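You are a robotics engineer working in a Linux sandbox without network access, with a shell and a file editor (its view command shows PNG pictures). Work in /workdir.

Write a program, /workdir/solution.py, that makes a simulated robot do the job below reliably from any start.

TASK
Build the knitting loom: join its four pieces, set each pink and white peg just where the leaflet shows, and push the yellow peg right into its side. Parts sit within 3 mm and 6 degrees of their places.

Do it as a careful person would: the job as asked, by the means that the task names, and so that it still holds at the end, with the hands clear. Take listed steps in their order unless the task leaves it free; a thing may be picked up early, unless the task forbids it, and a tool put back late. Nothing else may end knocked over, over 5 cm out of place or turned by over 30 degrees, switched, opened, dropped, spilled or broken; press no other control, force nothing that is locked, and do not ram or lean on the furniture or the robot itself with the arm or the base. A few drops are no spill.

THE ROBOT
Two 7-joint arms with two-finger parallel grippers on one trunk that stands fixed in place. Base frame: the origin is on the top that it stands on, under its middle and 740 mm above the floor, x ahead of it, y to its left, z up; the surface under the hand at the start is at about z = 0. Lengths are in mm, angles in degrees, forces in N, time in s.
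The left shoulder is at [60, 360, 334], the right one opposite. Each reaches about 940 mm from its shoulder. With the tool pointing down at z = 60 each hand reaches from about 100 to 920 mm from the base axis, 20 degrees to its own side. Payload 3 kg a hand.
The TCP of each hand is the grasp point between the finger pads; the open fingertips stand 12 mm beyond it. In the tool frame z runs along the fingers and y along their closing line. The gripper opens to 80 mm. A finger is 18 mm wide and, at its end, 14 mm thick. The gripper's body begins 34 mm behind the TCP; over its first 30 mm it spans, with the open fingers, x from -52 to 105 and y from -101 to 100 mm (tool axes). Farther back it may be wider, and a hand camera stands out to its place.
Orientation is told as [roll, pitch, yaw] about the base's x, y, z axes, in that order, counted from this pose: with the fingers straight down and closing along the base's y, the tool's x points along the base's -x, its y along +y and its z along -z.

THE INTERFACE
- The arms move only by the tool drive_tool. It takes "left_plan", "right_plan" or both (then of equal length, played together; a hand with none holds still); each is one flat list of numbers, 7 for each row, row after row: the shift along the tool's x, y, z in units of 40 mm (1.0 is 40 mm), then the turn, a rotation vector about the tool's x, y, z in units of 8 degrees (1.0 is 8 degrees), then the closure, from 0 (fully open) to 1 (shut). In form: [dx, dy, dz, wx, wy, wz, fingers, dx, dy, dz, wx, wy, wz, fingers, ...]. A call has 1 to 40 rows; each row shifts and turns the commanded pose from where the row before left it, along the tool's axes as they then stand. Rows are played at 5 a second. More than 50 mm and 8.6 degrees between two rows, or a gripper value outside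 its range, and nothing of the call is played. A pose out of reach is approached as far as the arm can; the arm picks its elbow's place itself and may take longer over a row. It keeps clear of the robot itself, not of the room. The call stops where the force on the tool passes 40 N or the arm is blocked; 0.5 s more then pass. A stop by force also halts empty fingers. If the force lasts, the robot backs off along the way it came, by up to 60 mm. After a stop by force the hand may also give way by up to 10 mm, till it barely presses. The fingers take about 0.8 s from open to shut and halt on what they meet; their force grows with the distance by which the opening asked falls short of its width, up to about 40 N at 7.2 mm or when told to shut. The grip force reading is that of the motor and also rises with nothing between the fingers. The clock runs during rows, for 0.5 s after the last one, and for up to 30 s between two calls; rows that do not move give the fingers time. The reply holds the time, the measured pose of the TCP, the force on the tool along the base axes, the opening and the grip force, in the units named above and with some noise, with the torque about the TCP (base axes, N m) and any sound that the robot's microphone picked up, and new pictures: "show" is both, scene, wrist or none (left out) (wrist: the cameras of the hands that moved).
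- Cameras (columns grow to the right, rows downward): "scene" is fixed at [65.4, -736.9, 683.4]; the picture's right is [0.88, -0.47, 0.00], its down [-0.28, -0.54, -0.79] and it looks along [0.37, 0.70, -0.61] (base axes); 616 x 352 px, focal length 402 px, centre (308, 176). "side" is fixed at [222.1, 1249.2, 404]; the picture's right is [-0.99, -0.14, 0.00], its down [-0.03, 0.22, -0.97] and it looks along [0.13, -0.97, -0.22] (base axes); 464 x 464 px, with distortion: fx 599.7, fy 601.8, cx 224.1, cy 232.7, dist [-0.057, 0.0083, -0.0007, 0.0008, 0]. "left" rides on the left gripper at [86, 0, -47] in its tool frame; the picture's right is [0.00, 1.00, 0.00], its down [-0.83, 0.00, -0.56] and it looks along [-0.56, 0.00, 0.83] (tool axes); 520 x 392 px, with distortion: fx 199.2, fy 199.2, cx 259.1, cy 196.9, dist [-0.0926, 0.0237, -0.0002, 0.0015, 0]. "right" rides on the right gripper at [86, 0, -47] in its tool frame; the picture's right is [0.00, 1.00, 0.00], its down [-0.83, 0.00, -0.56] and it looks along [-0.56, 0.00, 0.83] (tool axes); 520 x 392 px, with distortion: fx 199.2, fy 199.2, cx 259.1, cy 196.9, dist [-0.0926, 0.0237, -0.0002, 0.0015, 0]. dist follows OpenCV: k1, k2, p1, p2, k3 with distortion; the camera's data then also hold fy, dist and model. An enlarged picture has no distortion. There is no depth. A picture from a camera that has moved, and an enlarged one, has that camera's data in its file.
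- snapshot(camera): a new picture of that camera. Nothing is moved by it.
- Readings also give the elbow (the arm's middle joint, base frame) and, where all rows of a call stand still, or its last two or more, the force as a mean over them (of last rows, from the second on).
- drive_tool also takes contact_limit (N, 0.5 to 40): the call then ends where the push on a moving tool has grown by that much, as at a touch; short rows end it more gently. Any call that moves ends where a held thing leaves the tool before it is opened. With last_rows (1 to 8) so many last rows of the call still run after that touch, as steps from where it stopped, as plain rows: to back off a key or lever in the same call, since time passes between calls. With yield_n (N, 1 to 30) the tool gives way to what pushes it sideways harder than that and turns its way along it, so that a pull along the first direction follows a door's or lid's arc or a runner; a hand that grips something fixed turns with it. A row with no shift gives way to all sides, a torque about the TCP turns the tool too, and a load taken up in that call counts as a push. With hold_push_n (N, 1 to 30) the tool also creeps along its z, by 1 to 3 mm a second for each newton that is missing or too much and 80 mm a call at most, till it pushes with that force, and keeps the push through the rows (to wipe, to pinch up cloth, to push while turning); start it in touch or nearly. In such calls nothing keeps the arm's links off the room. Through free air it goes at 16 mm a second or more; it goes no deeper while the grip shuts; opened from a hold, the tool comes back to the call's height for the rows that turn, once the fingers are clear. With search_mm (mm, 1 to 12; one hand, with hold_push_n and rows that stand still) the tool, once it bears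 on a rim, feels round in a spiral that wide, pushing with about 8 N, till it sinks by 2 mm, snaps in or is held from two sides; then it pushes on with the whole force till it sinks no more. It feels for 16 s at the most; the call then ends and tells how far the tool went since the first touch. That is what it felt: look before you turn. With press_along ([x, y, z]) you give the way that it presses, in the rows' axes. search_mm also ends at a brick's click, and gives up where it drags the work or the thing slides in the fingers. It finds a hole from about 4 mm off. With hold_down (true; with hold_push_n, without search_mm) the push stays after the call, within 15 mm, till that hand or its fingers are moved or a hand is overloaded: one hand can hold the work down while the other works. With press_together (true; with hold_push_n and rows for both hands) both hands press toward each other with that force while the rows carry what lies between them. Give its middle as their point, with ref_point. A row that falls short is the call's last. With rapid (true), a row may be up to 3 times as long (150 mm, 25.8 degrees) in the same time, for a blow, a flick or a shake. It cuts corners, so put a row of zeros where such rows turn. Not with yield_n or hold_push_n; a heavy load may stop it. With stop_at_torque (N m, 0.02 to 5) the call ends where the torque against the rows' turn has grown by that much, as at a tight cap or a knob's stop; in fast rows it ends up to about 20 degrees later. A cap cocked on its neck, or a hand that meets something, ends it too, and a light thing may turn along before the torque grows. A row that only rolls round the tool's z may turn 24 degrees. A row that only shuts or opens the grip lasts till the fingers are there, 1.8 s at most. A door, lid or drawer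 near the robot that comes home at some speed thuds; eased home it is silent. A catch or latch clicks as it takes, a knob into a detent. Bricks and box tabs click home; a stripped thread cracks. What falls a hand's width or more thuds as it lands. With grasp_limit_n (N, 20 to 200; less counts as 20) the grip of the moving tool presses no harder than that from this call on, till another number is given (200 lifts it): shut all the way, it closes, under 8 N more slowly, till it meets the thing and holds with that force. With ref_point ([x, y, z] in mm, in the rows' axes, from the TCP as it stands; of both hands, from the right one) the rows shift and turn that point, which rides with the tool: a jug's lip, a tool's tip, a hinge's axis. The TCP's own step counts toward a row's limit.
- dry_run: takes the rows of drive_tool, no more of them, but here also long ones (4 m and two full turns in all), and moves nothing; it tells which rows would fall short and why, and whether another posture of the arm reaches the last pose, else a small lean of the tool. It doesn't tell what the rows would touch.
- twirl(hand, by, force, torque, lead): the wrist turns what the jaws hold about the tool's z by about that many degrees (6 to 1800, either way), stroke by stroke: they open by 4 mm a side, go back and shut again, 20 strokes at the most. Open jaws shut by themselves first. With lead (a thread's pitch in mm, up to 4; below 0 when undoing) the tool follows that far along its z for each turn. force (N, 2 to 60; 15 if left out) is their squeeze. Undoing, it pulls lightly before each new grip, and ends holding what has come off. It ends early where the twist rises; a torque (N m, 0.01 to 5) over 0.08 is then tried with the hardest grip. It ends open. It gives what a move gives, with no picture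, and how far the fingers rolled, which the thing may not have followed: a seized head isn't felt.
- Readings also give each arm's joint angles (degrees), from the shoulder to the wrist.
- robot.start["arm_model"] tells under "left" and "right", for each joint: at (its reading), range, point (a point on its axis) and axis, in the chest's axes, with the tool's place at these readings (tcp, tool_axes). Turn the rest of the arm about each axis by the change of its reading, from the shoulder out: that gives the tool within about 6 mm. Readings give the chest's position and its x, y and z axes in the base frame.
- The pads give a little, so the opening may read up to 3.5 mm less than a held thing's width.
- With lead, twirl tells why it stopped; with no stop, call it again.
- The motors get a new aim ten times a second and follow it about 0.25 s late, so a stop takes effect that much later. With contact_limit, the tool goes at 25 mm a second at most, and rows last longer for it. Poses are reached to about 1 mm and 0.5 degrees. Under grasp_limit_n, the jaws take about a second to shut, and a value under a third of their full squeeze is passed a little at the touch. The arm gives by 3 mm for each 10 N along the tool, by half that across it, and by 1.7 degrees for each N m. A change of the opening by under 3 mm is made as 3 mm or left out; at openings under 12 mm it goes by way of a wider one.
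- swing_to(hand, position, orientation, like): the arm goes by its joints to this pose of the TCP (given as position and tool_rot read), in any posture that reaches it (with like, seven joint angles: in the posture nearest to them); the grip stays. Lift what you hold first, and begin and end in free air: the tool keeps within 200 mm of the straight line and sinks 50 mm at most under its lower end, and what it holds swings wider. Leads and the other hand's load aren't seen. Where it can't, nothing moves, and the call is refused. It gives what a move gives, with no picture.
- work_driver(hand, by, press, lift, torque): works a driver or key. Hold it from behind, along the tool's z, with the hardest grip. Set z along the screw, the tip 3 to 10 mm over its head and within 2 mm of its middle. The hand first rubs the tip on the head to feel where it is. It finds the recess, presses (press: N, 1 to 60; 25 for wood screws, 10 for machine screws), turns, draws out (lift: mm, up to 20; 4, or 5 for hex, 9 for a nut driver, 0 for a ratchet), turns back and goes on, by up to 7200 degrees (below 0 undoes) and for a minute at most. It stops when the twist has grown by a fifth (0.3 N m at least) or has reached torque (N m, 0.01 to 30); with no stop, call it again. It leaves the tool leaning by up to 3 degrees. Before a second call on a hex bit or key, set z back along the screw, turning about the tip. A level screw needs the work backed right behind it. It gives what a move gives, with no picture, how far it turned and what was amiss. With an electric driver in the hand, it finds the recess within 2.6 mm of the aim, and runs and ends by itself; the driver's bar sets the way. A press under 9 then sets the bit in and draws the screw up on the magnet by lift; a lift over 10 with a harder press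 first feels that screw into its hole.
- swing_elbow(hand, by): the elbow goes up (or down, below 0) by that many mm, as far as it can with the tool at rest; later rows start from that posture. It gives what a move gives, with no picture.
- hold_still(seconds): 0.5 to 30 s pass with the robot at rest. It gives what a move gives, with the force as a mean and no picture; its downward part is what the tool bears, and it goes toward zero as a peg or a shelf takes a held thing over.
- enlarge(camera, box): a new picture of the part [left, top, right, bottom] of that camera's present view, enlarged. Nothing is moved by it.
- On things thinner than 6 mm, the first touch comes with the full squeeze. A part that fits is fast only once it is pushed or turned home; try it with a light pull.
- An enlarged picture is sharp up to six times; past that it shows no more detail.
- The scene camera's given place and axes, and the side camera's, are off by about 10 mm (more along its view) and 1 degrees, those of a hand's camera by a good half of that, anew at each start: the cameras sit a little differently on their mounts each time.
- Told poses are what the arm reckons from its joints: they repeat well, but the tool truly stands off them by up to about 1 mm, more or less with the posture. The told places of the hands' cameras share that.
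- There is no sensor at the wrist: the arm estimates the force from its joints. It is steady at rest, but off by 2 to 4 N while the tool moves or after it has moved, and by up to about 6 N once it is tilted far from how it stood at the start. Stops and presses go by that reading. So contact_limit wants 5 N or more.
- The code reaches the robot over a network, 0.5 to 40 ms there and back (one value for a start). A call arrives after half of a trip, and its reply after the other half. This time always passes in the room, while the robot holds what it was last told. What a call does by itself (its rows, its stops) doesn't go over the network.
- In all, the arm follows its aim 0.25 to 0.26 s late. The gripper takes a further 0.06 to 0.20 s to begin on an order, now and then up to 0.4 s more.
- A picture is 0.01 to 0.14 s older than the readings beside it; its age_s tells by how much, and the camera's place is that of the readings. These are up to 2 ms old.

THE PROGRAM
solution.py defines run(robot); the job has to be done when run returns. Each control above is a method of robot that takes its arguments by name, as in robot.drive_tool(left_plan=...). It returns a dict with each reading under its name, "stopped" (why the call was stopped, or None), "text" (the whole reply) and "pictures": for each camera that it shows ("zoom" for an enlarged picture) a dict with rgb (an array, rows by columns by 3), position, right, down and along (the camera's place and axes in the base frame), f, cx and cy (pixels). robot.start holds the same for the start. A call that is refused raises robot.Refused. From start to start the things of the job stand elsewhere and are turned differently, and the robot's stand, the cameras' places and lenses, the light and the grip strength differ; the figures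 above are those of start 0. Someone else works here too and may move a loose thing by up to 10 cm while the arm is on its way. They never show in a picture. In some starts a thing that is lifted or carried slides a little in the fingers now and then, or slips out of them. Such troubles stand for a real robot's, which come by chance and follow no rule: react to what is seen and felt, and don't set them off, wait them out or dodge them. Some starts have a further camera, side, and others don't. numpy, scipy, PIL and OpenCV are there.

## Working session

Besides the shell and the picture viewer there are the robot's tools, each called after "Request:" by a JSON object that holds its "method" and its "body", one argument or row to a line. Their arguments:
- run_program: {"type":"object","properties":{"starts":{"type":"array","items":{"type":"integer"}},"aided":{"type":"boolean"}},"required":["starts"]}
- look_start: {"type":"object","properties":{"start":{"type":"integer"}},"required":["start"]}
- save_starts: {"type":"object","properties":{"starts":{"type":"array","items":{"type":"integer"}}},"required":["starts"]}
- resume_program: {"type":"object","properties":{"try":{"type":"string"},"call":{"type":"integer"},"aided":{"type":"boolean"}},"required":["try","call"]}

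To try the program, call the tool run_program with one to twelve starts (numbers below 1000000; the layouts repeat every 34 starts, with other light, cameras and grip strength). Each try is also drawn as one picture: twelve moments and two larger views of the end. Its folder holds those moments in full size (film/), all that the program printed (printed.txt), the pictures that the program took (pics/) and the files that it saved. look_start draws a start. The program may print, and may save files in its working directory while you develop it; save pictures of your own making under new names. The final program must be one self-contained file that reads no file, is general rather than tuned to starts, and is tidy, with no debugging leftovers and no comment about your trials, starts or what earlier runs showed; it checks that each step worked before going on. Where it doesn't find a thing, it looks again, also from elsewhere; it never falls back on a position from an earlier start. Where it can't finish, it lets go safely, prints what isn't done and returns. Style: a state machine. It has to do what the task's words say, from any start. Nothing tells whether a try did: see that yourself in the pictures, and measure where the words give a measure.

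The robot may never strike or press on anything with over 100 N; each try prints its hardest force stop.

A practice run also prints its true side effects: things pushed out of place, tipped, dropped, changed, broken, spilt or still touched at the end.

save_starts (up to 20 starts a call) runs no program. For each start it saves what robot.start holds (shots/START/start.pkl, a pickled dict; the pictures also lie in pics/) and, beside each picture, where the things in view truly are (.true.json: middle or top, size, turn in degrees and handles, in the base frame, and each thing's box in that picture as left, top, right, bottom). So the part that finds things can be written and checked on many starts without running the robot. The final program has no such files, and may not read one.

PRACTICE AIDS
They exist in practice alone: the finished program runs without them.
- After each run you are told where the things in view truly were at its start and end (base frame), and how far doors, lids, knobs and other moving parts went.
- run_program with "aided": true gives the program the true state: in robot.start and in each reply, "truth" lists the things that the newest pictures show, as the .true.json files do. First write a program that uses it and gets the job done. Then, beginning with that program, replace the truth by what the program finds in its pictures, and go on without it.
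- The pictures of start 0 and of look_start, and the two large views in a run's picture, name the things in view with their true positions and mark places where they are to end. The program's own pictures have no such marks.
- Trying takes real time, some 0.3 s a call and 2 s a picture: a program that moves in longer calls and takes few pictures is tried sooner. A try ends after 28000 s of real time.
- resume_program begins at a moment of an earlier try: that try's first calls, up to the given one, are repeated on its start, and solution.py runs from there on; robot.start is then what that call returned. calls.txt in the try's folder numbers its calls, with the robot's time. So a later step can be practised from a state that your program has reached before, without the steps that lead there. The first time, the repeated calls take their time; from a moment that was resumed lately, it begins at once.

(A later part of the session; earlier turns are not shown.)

```bash
cd /workdir && wc -l src/*.py && cat src/60_planning.py
```

```text
   108 src/00_head.py
   281 src/10_shapes.py
   280 src/20_vision.py
   457 src/30_finding.py
   182 src/40_arms.py
    95 src/50_world.py
   153 src/55_loom.py
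   387 src/60_planning.py
   646 src/70_job.py
  2589 total
# ---------------------------------------------------------------- planning

@dataclass(eq=False)
class Grasp:
    """The tool's pose in a thing's frame; `joints` are the dovetail seats that its camera sees well.

    With a skew the fingers come down turned about the vertical, and swing the thing square as they shut.
    With a roll they come down turned about a peg's axis.  With no opening they come down beside the thing, to shove it.
    """
    pose: np.ndarray
    opening: float
    cost: float
    joints: tuple = ()
    skew: float = 0.0
    roll: float = 0.0

    def on(self, pose):
        """The tool's pose for taking a thing that has this pose."""
        tool = pose @ frame(yaw=self.roll) @ self.pose
        return shifted(frame(yaw=self.skew) @ shifted(tool, -tool[:3, 3]), tool[:3, 3])


def tip_depth(lean):
    """How far the lowest edge of a leaning fingertip is below the TCP."""
    return 12 * math.cos(math.radians(lean)) + 9 * abs(math.sin(math.radians(lean)))


def roomy(shape, grasps):
    """Those grasps with which the hand's body stays clear of the thing that it holds."""
    return [grasp for grasp in grasps
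            if box_distance(carry(inv(grasp.pose), shape.balls[:, :3]), BODY_BOXES).min() > 3]


def with_skews(shape, grasps):
    """The grasps, followed by their skewed forms, which square a thing up less well far from its middle."""
    return grasps + [Grasp(grasp.pose, grasp.opening + 0.65 * abs(skew),
                           grasp.cost + 2 + abs(skew) / 15 + 3 * (norm(grasp.pose[:3, 3] - shape.middle) > 25),
                           skew=skew)
                     for grasp in grasps for skew in (-45, -28, -14, 14, 28, 45)]


LEANS = {0: 0.0, 15: 1.2, -15: 2.0, 30: 2.5, -28: 4.0, 40: 4.0, 47: 5.0}
BAR_GRASPS = with_skews(BAR, roomy(BAR, [
    Grasp(tool_frame(x, 0, 2.5 + tip_depth(lean), yaw, lean), 46, cost + abs(x) / 25,
          ("teal bar",) * (lean in (0, 15) and -20 < x * math.cos(math.radians(yaw)) <= 0))
    for lean, cost in LEANS.items() for x in (0, -19, 19, -45, 45) for yaw in (0, 180)]))
BEND_GRASPS = roomy(BEND, [
    Grasp(frame(yaw=side * along) @ tool_frame(49.5, 0, 2.5 + tip_depth(lean), -side * 90, lean), 46,
          cost + abs(along) / 60, (seat,) * (lean in (0, 15) and 15 <= along <= 60))
    for lean, cost in LEANS.items() for seat, side in BENDS.items() for along in range(-75, 76, 15)])
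TUMBLED_GRASPS = {shape: [replace(grasp, pose=inv(face) @ raised(grasp.pose, 6 * (abs(face[2, 2]) < 0.5)),
                                  opening=max(54, grasp.opening), joints=()) for grasp in grasps for face in faces]
                  for shape, grasps, faces in ((BAR, BAR_GRASPS, [frame(), UPSIDE_DOWN, *ON_SIDE]),
                                               (BEND, BEND_GRASPS, [frame(), UPSIDE_DOWN]))}
UPRIGHT_GRASPS = [Grasp(tool_frame(0, 0, height, 0, lean), 24, cost + more)
                  for height, more in ((34, 0), (41, 3)) for lean, cost in {**LEANS, 55: 6.0}.items()]
LYING_GRASPS = with_skews(PEG, [
    Grasp(inv(lying_pose(frame())) @ tool_frame(x, 0, 1.5 + tip_depth(lean), yaw, lean), 22, cost + more)
    for lean, cost in {0: 0.0, 15: 0.3, -15: 0.6, 30: 0.6, -28: 2.0, 48: 1.0}.items()
    for x, more in ((-6, 2), (0, 0), (10 if lean == 48 else 5, 0), (13, 3)) for yaw in (0, 180)])
CRADLE_GRASPS = [Grasp(frame(z=along, pitch=-90) @ tool_frame(0, 0, tip_depth(lean) - 5.1, yaw, lean), 26,
                       cost + abs(roll) / 4 + abs(lean) / 12, roll=roll)
                 for lean in (0, 26, -26, 42) for roll in (0, -8, 8)
                 for yaw, along, cost in ((0, 29.6, 1), (180, 28, 0))]
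ENDWAYS_GRASPS = [
    Grasp(inv(lying_pose(frame())) @ frame(yaw=yaw) @ tool_frame(lean / 4, 0, 1.2 + tip_depth(lean), 0, lean), 64, 7.0)
    for yaw in (90, -90) for lean in (0, 10, -10)]


def grasps_for(thing):
    if thing.tumbled:
        return TUMBLED_GRASPS[thing.shape]
    if thing.shape is not PEG:
        return BAR_GRASPS if thing.shape is BAR else BEND_GRASPS
    if thing.upright:
        return UPRIGHT_GRASPS
    return (CRADLE_GRASPS if thing.colour == "yellow" else LYING_GRASPS) + ENDWAYS_GRASPS


def workable(tool):
    """Whether the fingers point down steeply enough, and close along a nearly level line."""
    return tool[2, 2] < -0.55 and abs(tool[2, 1]) < 0.35


def suits(grasp, berth):
    """Whether a thing can be put into a berth with this grasp, the camera being high enough to see a hole."""
    if berth.depth == HEIGHT:
        return berth.seat in grasp.joints
    tool = berth.pose @ grasp.pose
    steep = tool[2, 2] < -0.95 if berth.seat == YELLOW else workable(tool)
    return steep and not grasp.skew and (not berth.hosts or tool[2, 0] > -0.35)


@dataclass(eq=False)
class Task:
    """A thing goes from its origin, which is its pose turned by one of its symmetries, into a berth."""
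    thing: Thing
    origin: np.ndarray
    berth: Berth
    arm: Arm
    grasp: Grasp
    cost: float

    @property
    def pick(self):
        return self.grasp.on(self.origin)

    @property
    def over_pick(self):
        return raised(self.pick, 72)

    def over_berth(self, held):
        """The tool's pose from which the berth is looked at first."""
        tool = shifted(self.berth.pose, (self.berth.depth + 9) * self.berth.outward) @ inv(held)
        return raised(tool, 40 if self.berth.seat == YELLOW else 0 if self.thing.shape is PEG else 15)


def rate(room, arm, tool, opening, sight):
    """The cost of having the hand at a pose, where it has to see a point; infinite if it can't be there."""
    if not workable(tool):
        return math.inf
    spare = min(arm.spare_reach(tool), arm.spare_reach(raised(tool, max(0.0, 125 - tool[2, 3]))))
    gap = room.hand_gap(tool, opening, 14) if spare > 0 else 0
    forearm_gap = room.gap(arm.wrist(tool), [FOREARM_BOX], 40) if gap > 1.2 else -math.inf
    if forearm_gap < -15:
        return math.inf
    return (5 * ramp(gap, 8, 1) ** 2 + 0.5 * ramp(gap, 14, 4) + 6 * ramp(forearm_gap, 40, -15) + 2 * ramp(spare, 25, 0)
            + abs(arm.stance(tool)[3] + 30 * arm.side) / 400
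            + ramp(room.sight_gap(sight, carry(raised(tool, 25), MOUNT[:3, 3])), 8, 1))


def cheapest(costs, room, pose):
    """Of some arms and grasps, each with a cost, the best for a thing at this pose: the whole cost and the pair."""
    best = math.inf, None
    for (arm, grasp), own in sorted(costs.items(), key=lambda item: item[1]):
        if own < best[0] - 0.7:
            total = own + rate(room, arm, pose @ grasp.pose, grasp.opening, raised(pose, 22)[:3, 3])
            best = (total, (arm, grasp)) if total < best[0] else best
    return best


def racked(thing):
    return thing.shape is PEG and thing.upright and thing.pose[2, 3] > 5


def postures(thing):
    """The poses in which a thing may be put down on the table with its middle over the origin, the best first."""
    if thing.shape is PEG:
        return [frame()] * (thing.colour != "yellow") + [lying_pose(frame())] * (not thing.upright)
    others = [*ON_END, *ON_SIDE, UPSIDE_DOWN] if thing.shape is BAR else [ON_RIM, UPSIDE_DOWN]
    poses = [frame(), *others] if thing.tumbled else [frame()]
    return [shifted(pose, carry(pose, thing.shape.middle) * [-1, -1, 0]) for pose in poses]


class Planner:
    """Chooses arms, grasps and places for the things as they stand now."""

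    def __init__(self, arms, clutter, things):
        self.arms = arms
        self.clutter = clutter
        self.things = things

    def room(self, without=(), extra=()):
        """The room without some things; the yellow peg's cradle leaves space for the fingers."""
        cradled = any(thing.colour == "yellow" for thing in without)
        things = [thing for thing in self.things if thing not in without and not (cradled and thing.shape is CRADLE)]
        return Room(self.clutter, things + list(extra), self.arms)

    def holds(self, thing, room=None):
        """For each arm and grasp that can take the thing: the cost, and the thing's pose turned to suit it."""
        room = room or self.room([thing])
        poses = [thing.pose @ turn for turn in symmetries(thing)] if thing.shape is PEG else [thing.pose]
        holds = {}
        for grasp, arm in itertools.product(grasps_for(thing), self.arms):
            if grasp.skew and any(cost < 5 and not other.skew for (_, other), (cost, _) in holds.items()):
                break
            costs = [rate(room, arm, grasp.on(pose), grasp.opening, raised(pose, 22)[:3, 3]) for pose in poses]
            swung = grasp.on(thing.pose) @ inv(grasp.pose)
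            if min(costs) < math.inf and not (grasp.skew and room.gap(swung, [thing.shape.box], 5) < 5):
                holds[arm, grasp] = grasp.cost + min(costs), poses[np.argmin(costs)]
        return holds

    def late_holds(self, peg, model):
        """The holds on a loose peg that will be left when the racks are empty and a finished loom stands."""
        movable = [thing for thing in self.things if thing.shape not in (RACK, CRADLE)]
        return self.holds(peg, self.room(movable, model.pieces + model.pegs))

    def hemmed_in(self, thing, model):
        """Whether a lying peg has to be moved before the loom's pegs keep the hands from it."""
        near = thing.shape is PEG and not thing.upright and apart(thing.pose, model.site) < 260
        return near and all(grasp in ENDWAYS_GRASPS for _, grasp in self.late_holds(thing, model))

    @staticmethod
    def settings(room, arm, grasp, berth):
        """The ways to put a thing into a berth with an arm and a grasp, as (cost, turned berth), the best first."""
        if not suits(grasp, berth):
            return []
        model = Thing(*KINDS.get(berth.seat, (PEG if berth.depth else BEND, "")), berth.pose)
        mouth = raised(berth.pose, 16)[:3, 3]
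        ways = [(rate(room, arm, way.pose @ grasp.pose, grasp.opening, mouth), way)
                for way in map(berth.turned, symmetries(model))]
        return sorted((way for way in ways if way[0] < math.inf), key=lambda way: way[0])

    def tasks(self, things, berths):
        """Ways to bring one of the things straight into one of the berths: two for each arm and grasp."""
        room, ways = self.room(things if len(things) == 1 else ()), {}
        for thing in things:
            for hold, (cost, origin) in self.holds(thing).items():
                if hold not in ways:
                    ways[hold] = sorted((way for berth in berths for way in self.settings(room, *hold, berth)[:2]),
                                        key=lambda way: way[0])
                yield from (Task(thing, origin, way, *hold, cost + more) for more, way in ways[hold][:2])

    def onward(self, thing, berths, better):
        """For the arms and grasps that can bring a thing to one of the berths, or to a better posture, the cost."""
        room = self.room([thing] + [other for other in self.things if {thing.shape, other.shape} <= {BAR, BEND}])
        costs = {}
        for arm, grasp in itertools.product(self.arms, grasps_for(thing)):
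            ways = [cost for berth in berths for cost, _ in self.settings(room, arm, grasp, berth)[:1]]
            ways += [4 + 10 * bool(rank) for rank, pose in enumerate(better) if suits(grasp, Berth("", [], pose))]
            if ways:
                costs[arm, grasp] = grasp.cost + min(ways)
        return costs

    def detours(self, thing, berths, model):
        """Ways to put a thing on a free spot, clear of the finished loom, from where it can go on to a berth."""
        room, holds = self.room([thing], model.pieces + model.pegs * (thing.shape is PEG)), self.holds(thing)
        for rank, posture in enumerate(postures(thing)):
            first = {hold: cost for hold, (cost, _) in holds.items() if workable(posture @ hold[1].pose)}
            second = self.onward(replace(thing, pose=posture), berths, postures(thing)[:rank]) if first else {}
            for spot, cost in self.free_spots(room, thing, first, second) if second else []:
                for yaw in range(0, 360, 30):
                    pose = frame(*spot, 0, yaw) @ posture
                    if room.gap(pose, [thing.shape.box], 15) >= 15 and not in_the_way(replace(thing, pose=pose), model):
                        (there, hold), (further, _) = cheapest(first, room, pose), cheapest(second, room, pose)
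                        if there + further < math.inf:
                            yield Task(thing, holds[hold][1], Berth("", [], pose), *hold, cost + there + further)

    def shoves(self, bar):
        """Ways to push a bar, lengthwise or sideways, to where a hand can take it."""
        room, rest = self.room(), self.room([bar])
        leeway = rest.gap(bar.pose, [BAR.box], 10) - 2
        for turn, length in itertools.product((0, 180, 90, 270), (50, 90, 130)):
            course = frame(*bar.place[:2], 0, yaw_of(bar.pose) + turn)
            way, behind = course[:3, 0], 25 - carry(inv(course), bar.bounds)[:, 0].min()
            free = all(rest.gap(shifted(bar.pose, run * way), [BAR.box], 10) >= leeway for run in range(15, length, 20))
            holds = self.holds(replace(bar, pose=shifted(bar.pose, (length - 15) * way)), rest) if free else {}
            for arm, yaw, lean in itertools.product(self.arms if holds else (), range(0, 360, 30), (0, 15, -15, -28)):
                beside = course @ tool_frame(-behind, 0, 2.5 + tip_depth(lean), yaw, lean)
                grasp = Grasp(inv(bar.pose) @ beside, 0, LEANS[lean])
                cost = grasp.cost + bool(yaw % 90) + length / 60 + min(cost for cost, _ in holds.values())
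                for run in (0, length / 2, length):
                    tool, sight = shifted(grasp.on(bar.pose), run * way), raised(bar.pose, 22)[:3, 3]
                    cost += rate(rest if run else room, arm, tool, 0, sight) / 3 if cost < math.inf else 0
                if cost < math.inf:
                    yield Task(bar, bar.pose, Berth("", [], shifted(bar.pose, length * way)), arm, grasp, cost)

    def draws(self, loom, thing):
        """Ways to draw the loom, by a piece or by a peg in front, away from a thing that lies too near it."""
        parts, near = list(loom.parts.values()), cKDTree(thing.balls()[:, :2])
        rest, handles = self.room(parts + [thing]), {part: self.holds(part) for part in loom.pieces + loom.pegs}
        for bearing, length in itertools.product(yaw_of(loom.site) + np.arange(0, 360, 30), (8, 16, 24, 32, 55, 90)):
            shift = carry(frame(yaw=bearing), [length, 0, 0])
            path = loom.footprint + np.linspace(0, 1, 10)[:, None, None] * shift[:2]
            first, *later = near.query(path)[0].min(1)
            if first > 100 or min(later) < min(first - 1, 3) or rest.free_space(path[1:]).min() < 10:
                continue
            room = self.room(parts + [thing], [replace(part, pose=shifted(part.pose, shift)) for part in parts])
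            space = rest.free_space(Loom.finished(shifted(loom.site, shift)).footprint, 40).min()
            after = min((cost for cost, _ in self.holds(thing, room).values()), default=math.inf)
            for part, holds in handles.items() if after < math.inf else ():
                if part in loom.pieces or abs(wrap(heading(part.place - loom.site[:3, 3]) - bearing)) < 25:
                    for (arm, grasp), (cost, origin) in holds.items():
                        goal = shifted(origin, shift)
                        cost += (after + length / 40 + 6 * ramp(space, 110, 30)
                                 + rate(rest, arm, goal @ grasp.pose, grasp.opening, raised(goal, 22)[:3, 3]))
                        if cost < math.inf and not grasp.skew:
                            yield Task(part, origin, Berth("", [], goal), arm, grasp, cost)

    def resting_place(self, task):
        """Where to put down a thing that can't be set: where it came from, but a peg from a rack on the table."""
        room, hold = self.room([task.thing]), {(task.arm, task.grasp): 0.0}
        places = [(20.0 * racked(replace(task.thing, pose=task.origin)), task.pick @ inv(task.grasp.pose))]
        for spot, cost in self.free_spots(room, task.thing, hold) if places[0][0] else []:
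            places += [(cost + cheapest(hold, room, pose)[0], pose)
                       for pose in (frame(*spot, 0, yaw) for yaw in range(0, 360, 30))]
        return min(places, key=lambda place: place[0])[1]

    @staticmethod
    def free_spots(room, thing, *legs):
        """A few roomy spots for a thing, each with a cost, that an arm of each leg of its way reaches with ease."""
        space = np.minimum(room.free_space(FLOOR), room.free_space(FLOOR, 40) - 30)
        strain = np.max([np.min([np.abs(np.linalg.norm(FLOOR - arm.base[:2], axis=1) - 500)
                                 for arm in {arm for arm, _ in leg}], axis=0) for leg in legs], axis=0)
        needed = 40 if thing.shape is PEG else 55
        costs = (3 * ramp(space, needed + 60, needed) + 3 * ramp(strain, 120, 300)
                 + np.linalg.norm(FLOOR - thing.place[:2], axis=1) / 600)
        costs[(space < needed) | (strain > 290)] = math.inf
        for _ in range(6):
            if costs.min() < math.inf:
                spot = FLOOR[costs.argmin()]
                yield spot, costs.min()
                costs[np.linalg.norm(FLOOR - spot, axis=1) < 80] = math.inf

    def sites(self):
        """Places for the loom that are roomy and in reach, each with a rough cost: the best three for each turn."""
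        model = Loom.finished(frame())
        ring = np.vstack([piece.bounds[::3] for piece in model.pieces] + [[(0, 65, 0), (0, -65, 0), (0, 0, 0)]])
        lane = [(x, y, 0) for x in (-5, 43) for y in (-90, -125)]
        holes = [model.parts[seat].pose[:3, 3] for seat in PEG_SEATS]
        spots = FLOOR[(np.abs(FLOOR[:, 1]) < 560) & (FLOOR[:, 0] > 130)]
        pieces = [thing for thing in self.things if thing.shape in (BAR, BEND)]
        teal = [cKDTree(piece.balls()[:, :2]) for piece in pieces if piece.colour == "teal"]
        fetchers = {frozenset(arm for arm, _ in self.holds(peg, self.room(pieces + [peg])))
                    for peg in self.things if peg.shape is PEG}
        room = self.room(pieces)
        for yaw in range(0, 360, 15):
            rings, rims, seats = (spots[:, None] + carry(frame(yaw=yaw), points)[:, :2]
                                  for points in (ring, [*ring, *lane], holes))
            low, middle, high = (room.free_space(rims, above).min(1) for above in (-1, 40, 75))
            costs = 3 * ramp(low, 70, 20) ** 2 + 2 * ramp(middle, 110, 30) ** 2 + 4 * ramp(high, 140, 50) ** 2
            costs[(low < 20) | (high < 50)] = math.inf
            for piece in teal:
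                costs += 1.5 * (piece.query(rings, distance_upper_bound=50)[0].min(1) < SITE_MARGIN + 5)
            radii = {arm: np.linalg.norm(seats - arm.base[:2], axis=2) for arm in self.arms}
            strain = {arm: 8 * ramp(radii[arm].max(1), 745, 785) + 4 * ramp(radii[arm].min(1), 320, 200)
                      for arm in self.arms}
            for arms in filter(None, fetchers):
                costs += np.min([strain[arm] for arm in arms], axis=0)
            for _ in range(3):
                if costs.min() < math.inf:
                    spot = spots[costs.argmin()]
                    yield costs.min(), frame(*spot, 0, yaw)
                    costs[np.linalg.norm(spots - spot, axis=1) < 45] = math.inf

    def choose_site(self):
        """The site at which all the seats can be served with the least trouble."""
        pieces = [thing for thing in self.things if thing.shape in (BAR, BEND)]
        yellow = of_kind(self.things, PEG, "yellow")
        holds, bare = {piece: self.holds(piece) for piece in pieces}, self.room(pieces)
        best = math.inf, None
        for cost, site in sorted(self.sites(), key=lambda item: item[0]):
            if cost >= best[0] - 2:
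                break
            loom = Loom.finished(site)
            full = self.room([thing for thing in self.things if thing.shape not in (RACK, CRADLE)], loom.pegs)
            holds.update({peg: self.late_holds(peg, loom) for peg in yellow})
            costs = {}
            for thing, seat in itertools.product(pieces + yellow, [*PIECES, YELLOW]):
                if (thing.shape, thing.colour) == KINDS[seat]:
                    free = thing.colour == "teal" and in_the_way(thing, loom)
                    detour = 0 if free else 5 if seat == YELLOW else 1.5
                    grasps = grasps_for(replace(thing, pose=frame()) if thing.tumbled else thing)
                    costs[thing, seat] = min(
                        [grasp.cost + way[0] + min(detour, holds[thing].get((arm, grasp), [math.inf])[0])
                         for arm in self.arms for grasp in grasps
                         for way in self.settings(full if seat == YELLOW else bare, arm, grasp, loom.berth(seat))[:1]],
                        default=math.inf)
            bends = of_kind(pieces, BEND, "teal")
            cost += 3 * sum(self.hemmed_in(thing, loom) for thing in self.things)
            cost += sum(value for (_, seat), value in costs.items() if seat not in BENDS)
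            cost += min(sum(costs[pair] for pair in zip(bends, seats)) for seats in itertools.permutations(BENDS))
            best = (cost, site) if cost < best[0] else best
        return best[1]


SITE_MARGIN = 32.0


def in_the_way(thing, loom):
    """Whether a loose thing lies where the pieces of this finished loom and the fingers that lay them will be."""
    distance = cKDTree(loom.footprint).query(thing.balls()[:, :2])[0].min()
    return distance < (SITE_MARGIN / 2 if thing.shape is PEG else SITE_MARGIN)


def vantages(room, arms, point, bearing):
    """Arms and tool poses, the best first, that show a point slantwise from about this bearing."""
    found = []
    for arm, aside, turn, lean, away in itertools.product(arms, (0, -20, 20, -38, 38), (0, -30, 30, -60, 60),
                                                          (0, 20), (165, 120)):
        eye = point + carry(frame(yaw=bearing + aside), [away, 0, 185])
        tool = tool_frame(*eye, bearing + aside + 180 + turn, lean) @ frame(*-MOUNT[:3, 3])
        x, y, depth = carry(inv(tool @ MOUNT), point)
        if (abs(x) < 0.8 * depth and -0.65 * depth < y < 0.2 * depth and arm.spare_reach(tool) > 10
                and room.hand_gap(tool, OPEN, 25) >= 25 and room.sight_gap(point, eye) > 5):
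            found.append((2 * abs(aside) + abs(turn) + lean - away / 2, arm, tool))
    return sorted(found, key=lambda item: item[0])
```

```bash
cd /workdir && cat src/70_job.py
```

```text
# ---------------------------------------------------------------- the job

class State(Enum):
    SURVEY = auto()
    CHOOSE = auto()
    FIND_SIDE_HOLE = auto()
    PLAN_SITE = auto()
    FETCH = auto()
    SLIDE = auto()
    CARRY = auto()
    AIM = auto()
    LAY = auto()
    ENTER = auto()
    SEAT = auto()
    RELEASE = auto()
    CHECK = auto()
    INSPECT = auto()
    RECOVER = auto()
    PARK = auto()
    END = auto()


SURVEY_BEARINGS = {"right": (-80, -45, -10, 25, 60), "left": (-45, -10, 25, 60)}
MOST_SETBACKS = 10
MOST_TASKS = 60
EASY = 6.0
TOUCH = 10.0
HOVER = 2.5
BITE = 8.5
SEARCH = ((0, 0), (0, 0), (0.9, 0), (-0.9, 0), (0, 0.9), (0, -0.9), (1.8, 0), (-1.8, 0))
FAIR, POOR = 0.55, 0.3
IN_HAND = (1.5, 0.7, 0.7, 0.7, 1.5, 0.7)
SLIPPED = (5, 1, 5, 1.5, 10, 1.5)
TUMBLED = (5, 5, 1.5, 4, 4, 8)
# What may have become of a held thing: how far it has sunk, the slack and the reach of its fit, and how unlikely it is.
SLIPS = ((0, IN_HAND, 2, 0.0), (3, IN_HAND, 2, 0.1), (6, IN_HAND, 2, 0.1), (-3, IN_HAND, 2, 0.1),
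         (0, SLIPPED, 9, 0.15), (8, SLIPPED, 12, 0.25))


class Job:
    """The state machine.  Each state has a method of its name, which returns the next state or raises Trouble."""

    def __init__(self, robot):
        self.rig = Rig(robot)
        self.things = []
        self.clutter = None
        self.loom = Loom()
        self.side_hole_sought = False
        self.task = None
        self.gripped = None
        self.held = None
        self.misses = 0
        self.surveys = 0
        self.history = []
        self.most_seated = 0
        self.setbacks = 0
        self.failures = Counter()

    def run(self):
        state = State.SURVEY
        while state is not State.END:
            try:
                state = getattr(self, state.name.lower())()
            except Trouble as trouble:
                print(f"{state.name}: {trouble}")
                self.setbacks += 1
                state = State.RECOVER if self.setbacks < MOST_SETBACKS + 3 else State.END
        missing = [seat for seat in KINDS if seat not in self.loom.parts]
        print("Not done: " + ", ".join(missing) if missing else "The loom is built.")

    # -------- finding out

    def survey(self):
        """Maps the table with both cameras and works out how far the loom has got."""
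        views = self.sweep((0, 12, -12)[self.surveys % 3])
        plan = Plan(views, WHOLE_TABLE if self.surveys else WORK_AREA)
        if self.clutter is None:
            calibrate_on_fingers(views)
            calibrate_on_things(views, find_flats(plan, 14))
        if len(self.loom.pieces) > 1:
            follow_loom(plan, list(self.loom.parts.values()))
        things = find_flats(plan, 5, self.things)
        if len(self.loom.pieces) < len(PIECES):
            things = review_pieces(plan, things)
        for colour in ("pink", "white", "yellow"):
            things += find_pegs(plan, colour, things, self.things)
        things += ([cradle_under(peg) for peg in of_kind(things, PEG, "yellow") if on_cradle(peg)]
                   or of_kind(self.things, CRADLE, "wood"))
        self.recognise(things)
        self.things, self.clutter = things, Clutter(views, things)
        self.surveys += 1
        unseen = [kind for kind, count in STOCK.items() if len(of_kind(things, *kind)) < count]
        return State.SURVEY if unseen and self.surveys % 3 else State.CHOOSE

    def sweep(self, shift):
        """Pictures of the whole table, taken at bearings that are shifted by so much."""
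        self.clear_away(*self.rig.arms)
        views = []
        for arm in self.rig.arms:
            arm.grip(OPEN)
            for bearing in SURVEY_BEARINGS[arm.name]:
                arm.perch(bearing + shift)
                views += arm.tiles()
            arm.perch(arm.PARKING)
        return views

    def recognise(self, things):
        """Carries what is known over to newly found things: the purple bar's front, and seated pegs now hidden."""
        before, now = ([bar for bar in of_kind(found, BAR, "purple") if not bar.tumbled]
                       for found in (self.things, things))
        if before and now and before[0].pose[:3, 0] @ now[0].pose[:3, 0] < 0:
            now[0].pose = now[0].pose @ frame(yaw=180)
        stayed = before and now and np.abs(before[0].bounds - now[0].bounds).max() < 20
        loom = Loom.recognised(things, now[0]) if now else Loom()
        for seat in set(self.loom.parts) - set(loom.parts) - set(PIECES):
            if loom.berth(seat) and len(of_kind(things, *KINDS[seat])) < STOCK[KINDS[seat]]:
                things.append(Thing(*KINDS[seat], loom.berth(seat).pose))
                loom.take(seat, things[-1])
        self.loom = loom if len(loom.parts) > 1 or (stayed and self.loom.parts) else Loom()
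        self.side_hole_sought &= bool(stayed or self.loom.parts)

    def find_side_hole(self):
        """Looks at a long side of the purple bar, and turns the bar's frame if the hole is on the other."""
        bar = self.some(self.things, BAR, "purple")[0]
        room = self.planner.room()
        choices = []
        for turn in (frame(), frame(yaw=180)):
            hole = bar.pose @ turn @ SIDE_HOLE
            choices += [(cost + 60 * bool(arm.parked), arm, tool, turn)
                        for cost, arm, tool in vantages(room, self.rig.arms, hole[:3, 3], heading(hole[:3, 2]))[:4]]
        for _, arm, tool, turn in sorted(choices, key=lambda choice: choice[0]):
            if self.can_travel(arm, tool):
                arm.move(*self.way_to(arm, tool))
                view = arm.look(bar.bounds)
                self.refit(bar, view, 6)
                if side_hole_contrast(view, bar.pose @ turn) < 0.08:
                    turn = turn @ frame(yaw=180)
                bar.pose = bar.pose @ turn
                if turn[0, 0] < 0:
                    self.loom = Loom()
                break
        self.side_hole_sought = True
        return State.CHOOSE

    # -------- deciding

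    @property
    def planner(self):
        return Planner(self.rig.arms, self.clutter, self.things)

    @staticmethod
    def some(things, shape, colour):
        found = of_kind(things, shape, colour)
        if not found:
            raise Trouble(f"no {Thing(shape, colour, frame()).name} is to be seen")
        return found

    def plan_site(self):
        self.loom.site = self.planner.choose_site()
        if self.loom.site is None:
            raise Trouble("there is no room for the loom")
        return State.CHOOSE

    def choose(self):
        """Picks the next task in the leaflet's order."""
        self.task = None
        open_seats = [[seat for seat in step if seat not in self.loom.parts] for step in STEPS]
        seats = next((seats for seats in open_seats if seats), None)
        if seats is None:
            return State.INSPECT
        if len(self.history) >= MOST_TASKS:
            return State.PARK
        if not self.side_hole_sought and not self.some(self.things, BAR, "purple")[0].tumbled:
            return State.FIND_SIDE_HOLE
        if self.loom.site is None:
            return State.PLAN_SITE
        self.task = next(filter(self.can_do, self.options(seats)), None)
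        if self.task is None:
            raise Trouble(f"found no way to set the {seats[0]}")
        self.history.append(self.task)
        return State.FETCH

    def options(self, seats):
        """Tasks, the best first, that clear the site, or else bring a thing to one of these seats or nearer to it."""
        planner, model = self.planner, Loom.finished(self.loom.site)
        loose = [thing for thing in self.things
                 if thing.shape in (BAR, BEND, PEG) and thing not in self.loom.parts.values()]
        due = self.some(loose, *KINDS[seats[0]])
        berths = [self.loom.berth(seat) for seat in seats]
        for thing, berth in itertools.product(due, berths):
            if self.loom.engaged(berth, thing):
                yield from self.best(planner.tasks([thing], [berth]))
        for thing in loose:
            amiss = seats[0] in PIECES and (thing.tumbled or in_the_way(thing, model))
            if due != [thing] and (amiss or planner.hemmed_in(thing, model)):
                own = [model.berth(seat) for seat in self.loom.open_seats(thing)]
                yield from self.best(planner.detours(thing, own, model))
        direct = self.best(planner.tasks(due, berths))
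        easy = [task for task in direct if self.reluctance(task) < EASY]
        yield from easy
        detours = [task for thing in due for task in planner.detours(thing, berths, model)]
        yield from self.best(direct[len(easy):] + detours)
        if due[0].shape is BAR:
            yield from self.best(planner.shoves(due[0]))
        if self.loom.parts:
            yield from self.best(task for thing in due for task in planner.draws(self.loom, thing))

    def best(self, tasks):
        """The most promising tasks; few of them take a thing with the same arm and grasp."""
        kept, alike = [], Counter()
        for task in sorted(tasks, key=self.reluctance):
            alike[task.thing, task.arm, task.grasp] += 1
            kept += [task] * (alike[task.thing, task.arm, task.grasp] <= 3)
        return kept[:36]

    def reluctance(self, task):
        """A task's cost, with what speaks against it now: pegs in a rack can wait, and detours shouldn't repeat."""
        repeats = sum(old.thing is task.thing and abs(old.berth.pose[2, 2] - task.berth.pose[2, 2]) < 0.5
                      for old in self.history)
        return (task.cost + racked(task.thing) + (3 + 4 * repeats) * (not task.berth.seat) + 0.5 * bool(task.arm.parked)
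                + 2.5 * self.failures[task.arm, task.grasp, task.berth.seat] ** 2)

    def can_do(self, task):
        """Whether there is a clear way to the thing and on to its berth, and the arm can follow it."""
        arm, held = task.arm, inv(task.grasp.pose)
        if arm.twisted:
            self.clear_away(arm)
        there = self.planner.room().route(arm, arm.pose, task.over_pick, task.grasp.opening)
        onward = there and self.planner.room([task.thing]).route(arm, task.pick, task.over_berth(held),
                                                                 task.grasp.opening, (task.thing.shape, held))
        if not onward:
            return False
        self.make_room(arm, task.pick, task.berth.pose)
        if arm.can_follow([*there, task.pick, *onward, task.berth.pose @ task.grasp.pose]):
            return True
        if arm.parked:
            return False
        self.clear_away(arm)
        return self.can_do(task)

    # -------- moving a thing

    def fetch(self):
        """Goes to the thing, finds it anew from above and from close by, and grips it."""
        task, arm = self.task, self.task.arm
        arm.grip(task.grasp.opening)
        arm.move(*self.way_to(arm, task.over_pick))
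        task.thing.pose = task.origin
        view = arm.look(task.thing.bounds)
        if self.lies_reversed(task.thing, view):
            return State.CHOOSE
        task.origin = self.refit(task.thing, view, 6)
        arm.move(arm.drift @ raised(task.pick, 45))
        for height in (11, 0) if task.grasp in CRADLE_GRASPS else (0,):
            arm.move(arm.drift @ raised(task.pick, height), step=10, contact_limit=TOUCH)
            task.origin = self.refit(task.thing, arm.look(task.thing.bounds), 3, least=POOR)
        if apart(arm.pose, arm.drift @ task.pick) > 0.7:
            arm.move(arm.drift @ task.pick, step=3)
        if not task.grasp.opening:
            return State.SLIDE
        arm.grip(0)
        self.held = inv(arm.pose) @ arm.drift @ task.pick @ inv(task.grasp.pose)
        self.held = self.gripped = shifted(self.held, [0, -(self.held @ task.grasp.pose)[1, 3], 0])
        self.check_grip()
        if task.thing in self.loom.parts.values():
            return State.SLIDE
        return State.SEAT if self.loom.engaged(task.berth, task.thing) else State.CARRY

    def slide(self):
        """Shoves a loose bar, or draws the whole loom, across the table."""
        task, arm, start = self.task, self.task.arm, self.task.arm.pose
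        arm.try_move(shifted(start, (task.berth.pose - task.origin)[:3, 3] * [1, 1, 0]), step=4, contact_limit=TOUCH)
        for piece in self.loom.pieces if task.grasp.opening else []:
            piece.pose = shifted(piece.pose, (arm.pose - start)[:3, 3] * [1, 1, 0])
        self.loom.settle()
        self.let_go()
        return State.SURVEY

    def carry(self):
        """Takes the thing to its berth; a piece may swing down, and is looked at before it goes across or sinks."""
        task, arm = self.task, self.task.arm
        way = self.way_to(arm, task.over_berth(self.held), task.thing)
        if task.thing.shape is PEG:
            arm.move(*way)
        else:
            for leg in (way[:2], way[2:-1]):
                arm.move(*leg)
                view = arm.look(carry(arm.pose @ self.held, task.thing.shape.bounds))
                if not self.locate_load(view) and not task.grasp.skew:
                    raise Trouble(f"the {task.thing.name} is not seen in the hand")
            arm.move(way[-1], step=10, contact_limit=TOUCH)
        self.misses = 0
        return State.AIM

    def aim(self):
        """Finds the thing in the hand and its berth in one wide picture."""
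        task = self.task
        self.check_grip()
        view = self.wide_look()
        seen = self.locate_load(view)
        if not task.berth.hosts:
            return State.LAY
        if not seen:
            raise Trouble(f"the {task.thing.name} is not seen in the hand")
        self.locate_loom(view, task.berth.hosts)
        return State.ENTER

    def lay(self):
        """Lowers the thing onto the table until it is there or is felt to touch."""
        task, arm = self.task, self.task.arm
        arm.move(self.tool_for(raised(task.berth.pose, 6)), step=10, contact_limit=TOUCH)
        arm.try_move(self.tool_for(raised(task.berth.pose, -0.3)), step=1.5, contact_limit=TOUCH)
        return State.RELEASE

    def enter(self):
        """Lines the thing up with its berth and feels it in; after a miss it aims a little beside the place."""
        task, arm, berth = self.task, self.task.arm, self.task.berth
        over = task.over_berth(self.held)
        arm.move(self.tool_for(berth.pose @ frame(z=berth.depth + 9)),
                 self.tool_for(berth.pose @ frame(z=berth.depth + HOVER + 1)), step=10, contact_limit=TOUCH)
        self.push(self.line_up(frame(*SEARCH[self.misses], berth.depth + HOVER)) - berth.depth + BITE)
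        height = self.measure()[2, 3]
        if height > berth.depth - BITE / 2 and berth.seat in PEG_SEATS:
            arm.feel_round(-berth.pose[:3, 2])
            height = self.measure()[2, 3]
        if height < berth.depth - BITE / 2:
            return State.SEAT
        arm.move(shifted(arm.pose, (berth.depth + 9 - height) * berth.pose[:3, 2]), arm.drift @ over, step=5)
< truncated lines 329-345 >
...rror = self.measure()
            if error[2, 3] < tolerance:
                return State.RELEASE
        raise Trouble(f"the {task.thing.name} did not go home")

    def release(self):
        self.let_go()
        return State.CHECK

    def check(self):
        """Looks whether the thing is where it should be; one that is only nearly seated will be gripped again."""
        task, berth = self.task, self.task.berth
        view = task.arm.look(np.vstack([task.thing.bounds] + [host.bounds for host in berth.hosts]))
        if berth.hosts:
            self.locate_loom(view, berth.hosts)
        if task.thing.shape is not PEG:
            self.loom.square_up()
        self.refit(task.thing, view, 6, berth)
        if berth.hosts and not self.loom.engaged(berth, task.thing):
            raise Trouble(f"the {task.thing.name} is not in its seat")
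        if berth.seat and (not berth.hosts or self.loom.misfit(berth.seat, task.thing) < SEATED):
            self.loom.take(berth.seat, task.thing)
            self.loom.settle()
        if len(self.loom.parts) > self.most_seated:
            self.most_seated, self.setbacks = len(self.loom.parts), 0
        self.side_hole_sought &= berth.seat != "purple bar"
        return State.CHOOSE

    # -------- ending

    def inspect(self):
        """Looks at the finished loom from all round until each part has been seen in its seat."""
        doubts = {seat: [] for seat in KINDS}
        for turn in (-55, 125, -145, 35):
            view = doubts and self.view_from(raised(self.loom.site, 20)[:3, 3], yaw_of(self.loom.site) + turn,
                                             np.vstack([thing.bounds for thing in self.loom.parts.values()]))
            if view:
                self.locate_loom(view)
                for seat in list(doubts):
                    self.examine(seat, view, doubts)
        for seat in set(doubts) - set(PIECES):
            peg = self.loom.parts.pop(seat)
            peg.pose = (doubts[seat] or [peg.pose])[0]
        if not all(doubts.values()):
            raise Trouble(f"not seen in their seats: {', '.join(doubts)}")
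        return State.CHOOSE if len(self.loom.parts) < len(KINDS) else State.PARK

    def examine(self, seat, view, doubts):
        """Lifts the doubt about a part that is seen in its seat, or notes where else it is seen."""
        thing = self.loom.parts[seat]
        fit = self.fit_resting(thing, view, 4, self.loom.berth(seat))
        if fit.quality > FAIR and self.loom.misfit(seat, replace(thing, pose=fit.pose)) < SEATED:
            del doubts[seat]
        elif fit.quality > FAIR:
            doubts[seat].append(fit.pose)

    def recover(self):
        """Puts down what a hand still holds, or what has stuck to a pad, and starts afresh from new pictures."""
        task = self.task
        if task:
            self.failures[task.arm, task.grasp, task.berth.seat] += 1
            for _ in range(3):
                if self.held is not None and task.arm.width > 5:
                    self.put_back()
                self.let_go()
                task.arm.grip(0)
                if task.arm.width < 5:
                    break
                self.held = inv(task.grasp.pose)
        self.task = None
        return State.SURVEY if self.setbacks < MOST_SETBACKS else State.PARK

    def put_back(self):
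        """Takes the held thing to a place of rest, unless it is in its berth by now; a piece may be hanging down."""
        arm, thing, berth = self.task.arm, self.task.thing, self.task.berth
        thing.pose = inv(arm.drift) @ arm.pose @ self.held
        if self.loom.engaged(berth, thing):
            return
        if berth.hosts and apart(thing.pose, berth.pose) < 30:
            arm.try_move(shifted(arm.pose, 20 * berth.pose[:3, 2]), step=5)
        goal = self.planner.resting_place(self.task) @ inv(self.held)
        way = self.planner.room([thing]).route(arm, arm.pose, goal, arm.width, (thing.shape, self.held),
                                               high=thing.shape is not PEG)
        if not way or arm.try_move(*way[:-1]):
            goal = raised(arm.pose, -carry(arm.pose @ self.held, thing.shape.bounds)[:, 2].min())
        arm.try_move(goal, step=4, contact_limit=TOUCH)

    def park(self):
        self.clear_away(*self.rig.arms)
        return State.END

    # -------- what the states share: moving

    def way_to(self, arm, goal, load=None):
        self.make_room(arm, goal)
        way = self.planner.room([load] if load else []).route(arm, arm.pose, goal, arm.width,
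                                                              load and (load.shape, self.held))
        if not way:
            raise Trouble(f"the {arm.name} hand has no clear way")
        return way

    def can_travel(self, arm, goal):
        self.make_room(arm, goal)
        way = self.planner.room().route(arm, arm.pose, goal, arm.width)
        return bool(way) and arm.can_follow(way)

    def make_room(self, arm, *goals):
        """Parks the other arm, farther round if this one has to work near its shoulder."""
        other = arm.other
        self.clear_away(other)
        if other.parked == other.PARKING and any(apart(goal, frame(*other.base)) < 280 for goal in goals):
            other.perch(other.FAR_PARKING)

    def clear_away(self, *arms):
        """Takes arms up, in from the wall and out to their own sides."""
        arms = [arm for arm in arms if not arm.parked]
        for arm in arms:
            bearing, _, z, *turns = arm.stance(arm.pose)
            high = arm.pose_at([bearing, 400, 380, *turns])
            way = self.clutter and self.planner.room().route(arm, arm.pose, high, arm.width)
            arm.try_move(*(way or [raised(arm.pose, max(0, 380 - z)), high]))
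        for arm in arms[::-1]:
            arm.perch(arm.PARKING)

    def tool_for(self, pose):
        """The tool's pose that brings the held thing to this pose."""
        return self.task.arm.drift @ pose @ inv(self.held)

    def nudge(self, pose):
        """Moves the held thing toward a pose; a small step is cut short, as sticking joints tend to overshoot it."""
        arm = self.task.arm
        step = untwist(inv(arm.pose) @ self.tool_for(pose))
        arm.move(arm.pose @ twist(step - np.clip(0.4 * step, -0.4, 0.4)), step=3)

    def push(self, distance):
        """Moves the held thing along its berth, gently, and stops at a touch."""
        arm = self.task.arm
        arm.try_move(shifted(arm.pose, -distance * self.task.berth.pose[:3, 2]), step=1.5, contact_limit=TOUCH)
        self.check_grip()

    def line_up(self, target):
        """Steers the held thing to a pose in its berth's frame; gives the height that it has then."""
        berth = self.task.berth
        for tries_left in range(4, -1, -1):
            pose = self.measure()
            miss = carry(pose, berth.mouths) - carry(target, berth.mouths)
            near = np.abs(miss[:, :2]).max() < (0.5 if self.task.thing.shape is PEG else 0.3)
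            if not tries_left or (near and np.abs(miss[:, 2]).max() < 1.2):
                return pose[2, 3]
            self.nudge(berth.pose @ target)

    def let_go(self):
        """Opens the fingers and rises; a peg that clings to a pad is first freed by rocking the hand."""
        thing, arm, opening = self.task.thing, self.task.arm, self.task.grasp.opening
        held, self.held, level, width = self.held, None, arm.pose, arm.width
        arm.grip(opening)
        play = (opening - width) / 2
        for rock in (8, 10, 12) if held is not None and width > 5 else ():
            thing.pose = inv(arm.drift) @ level @ held
            aside = self.offside(thing, play) if thing.shape is PEG else 0
            if abs(aside) < max(play / 2, 1):
                break
            rocked = [level @ frame(pitch=rock), level @ frame(pitch=-rock), level]
            level = level @ frame(y=0.7 * aside)
            arm.try_move(*rocked, level, contact_limit=2 * TOUCH)
        arm.try_move(raised(level, 72), step=20)

    def check_grip(self):
        task, shape = self.task, self.task.thing.shape
        width = shape.box[2][1] if abs(task.grasp.pose[2, 1]) > 0.9 else 12 if shape is PEG else 31
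        if abs(task.arm.width - width + 0.5) > 4:
            raise Trouble(f"the {task.thing.name} is not in the grip")

    # -------- what the states share: seeing

    def view_from(self, point, bearing, bounds):
        """A picture of a point and what is round it from about this bearing; None if no hand can get there."""
        choices = vantages(self.planner.room(), self.rig.arms, point, bearing)
        for _, arm, tool in sorted(choices, key=lambda choice: choice[0] + 30 * bool(choice[1].parked))[:6]:
            if self.can_travel(arm, tool):
                arm.move(*self.way_to(arm, tool))
                return arm.look(bounds)
        return None

    def fit_resting(self, thing, view, reach, berth=None):
        """Fits a thing that rests on the table or in a rack, or a peg that sits in a berth."""
        guess, slack, axes = thing.settled().pose, ON_TABLE, np.eye(4)
        if thing.shape is not PEG:
            slack = TUMBLED if thing.tumbled else ON_TABLE
        elif berth and berth.hosts:
            guess, slack, axes = berth.pose, (1, 1, 4, 1, 1, 0.1), berth.pose
        elif thing.upright:
            slack = (*ON_TABLE[:5], 0.1)
        others = [other for other in neighbours(thing, self.things) if other.shape is not CRADLE]
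        return fit_shape(thing.shape, [thing.colour], guess, [view], slack, reach, others, axes)

    def refit(self, thing, view, reach, berth=None, least=FAIR):
        """Finds a thing that is not held where it should be, give or take `reach`, unless it is out of sight."""
        fit = self.fit_resting(thing, view, reach, berth)
        if fit.sought > 25:
            if fit.quality < least:
                raise Trouble(f"the {thing.name} is not where it was")
            thing.pose = replace(thing, pose=fit.pose).settled().pose
        return thing.pose

    def lies_reversed(self, thing, view):
        """Whether a piece turns out to have its holes on the other face, or a lying peg its head at the other end.

        Its pose is then put right.
        """
        if thing.shape is not PEG:
            pose = self.refit(thing, view, 6)
            thing.pose = faced(thing, [view], neighbours(thing, self.things)).settled().pose
            return thing.pose[:3, 2] @ pose[:3, 2] < 0
        if thing.upright:
            return False
        pose, own = thing.pose, self.fit_resting(thing, view, 6)
        thing.pose = end_for_end(pose)
        other = self.fit_resting(thing, view, 6)
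        better = other.quality > max(own.quality + 0.1, FAIR)
        thing.pose = other.pose if better else pose
        return better

    def locate_loom(self, view, hosts=()):
        """Finds the loom as a whole, and then some of its pieces one by one."""
        self.loom.square_up()
        if not any(self.locate(self.loom.pieces, view, reach) for reach in (8, 20)):
            raise Trouble("the loom is not where it was")
        for host in hosts:
            self.locate([host], view, 2)

    def locate(self, pieces, view, reach):
        """Finds some of the loom's pieces, as one body; tells whether they were seen."""
        group = Group([replace(piece, pose=levelled(piece.pose)) for piece in pieces])
        others = [thing for thing in self.things if thing not in pieces
                  and any(neighbours(piece, [thing]) for piece in pieces)]
        slack = (reach / 2, reach / 2, 0.7, 0.4, 0.4, reach / 2)
        fit = max((fit_shape(group, {piece.colour for piece in pieces}, np.eye(4), [view], slack, span, others)
                   for span in (reach, 0)), key=lambda fit: fit.quality)
        if fit.quality > 0.4:
            for piece, level in zip(pieces, group.things):
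                piece.pose = fit.pose @ level.pose
            self.loom.settle()
        return fit.quality > 0.4

    def locate_load(self, view):
        """Finds the held thing in the fingers; tells whether it was seen.

        Its pose at gripping stays the guess for later pictures, unless it has clearly slipped.
        While the loom hides most of it, it is taken to sit in the fingers as it did before.
        """
        thing, best = self.task.thing, POOR
        thing.pose = view.tool @ self.held
        gripped, others = view.tool @ self.gripped, neighbours(thing, self.loom.parts.values())
        for sunk, slack, reach, doubt in SLIPS:
            if best < 1 - doubt:
                fit = fit_shape(thing.shape, [thing.colour], raised(gripped, -sunk), [view], slack, reach, others,
                                view.tool)
                if fit.sought < 33 and not doubt:
                    return True
                if fit.quality - doubt > best and (fit.quality > FAIR or not doubt):
                    best, thing.pose, self.held = fit.quality - doubt, fit.pose, inv(view.tool) @ fit.pose
                    self.gripped = self.held if doubt else self.gripped
        return best > POOR

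    def offside(self, peg, play):
        """How far along the closing line a peg has followed one of the fingers as they opened by `play` each."""
        view = self.task.arm.look(peg.bounds)
        across, others = view.tool[:3, 1], neighbours(peg, self.loom.parts.values())
        fit = max((fit_shape(PEG, [peg.colour], shifted(peg.pose, side * play * across), [view], (2, 2, 2, 4, 4, 4), 3,
                             others, view.tool) for side in (0, -1, 1)), key=lambda fit: fit.quality)
        return across @ (carry(fit.pose, PEG.middle) - peg.place) if fit.quality > POOR else 0.0

    def wide_look(self):
        task, arm = self.task, self.task.arm
        return arm.look(np.vstack([carry(arm.pose @ self.held, task.thing.shape.bounds)]
                                  + [host.bounds for host in task.berth.hosts]))

    def close_look(self):
        task, arm = self.task, self.task.arm
        eye = carry(arm.pose, MOUNT[:3, 3])
        mouth = min(carry(task.berth.pose @ frame(z=task.berth.depth), task.berth.mouths),
                    key=lambda mouth: norm(mouth - eye))
        load = carry(arm.pose @ self.held, PEG.bounds) if task.thing.shape is PEG else cube(mouth + [0, 0, 12], 12)
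        return arm.look(np.vstack([cube(mouth, 24), load]))

    def measure(self):
        """The held thing's pose in its berth's frame, from a close picture if that shows enough of the loom."""
        berth, found = self.task.berth, False
        if berth.seat != YELLOW:
            view = self.close_look()
            self.locate_load(view)
            found = self.locate(berth.hosts, view, 2.5)
        if not found:
            view = self.wide_look()
            self.locate_load(view)
            self.locate_loom(view, berth.hosts)
        return inv(berth.pose) @ self.task.thing.pose


def run(robot):
    Job(robot).run()
```

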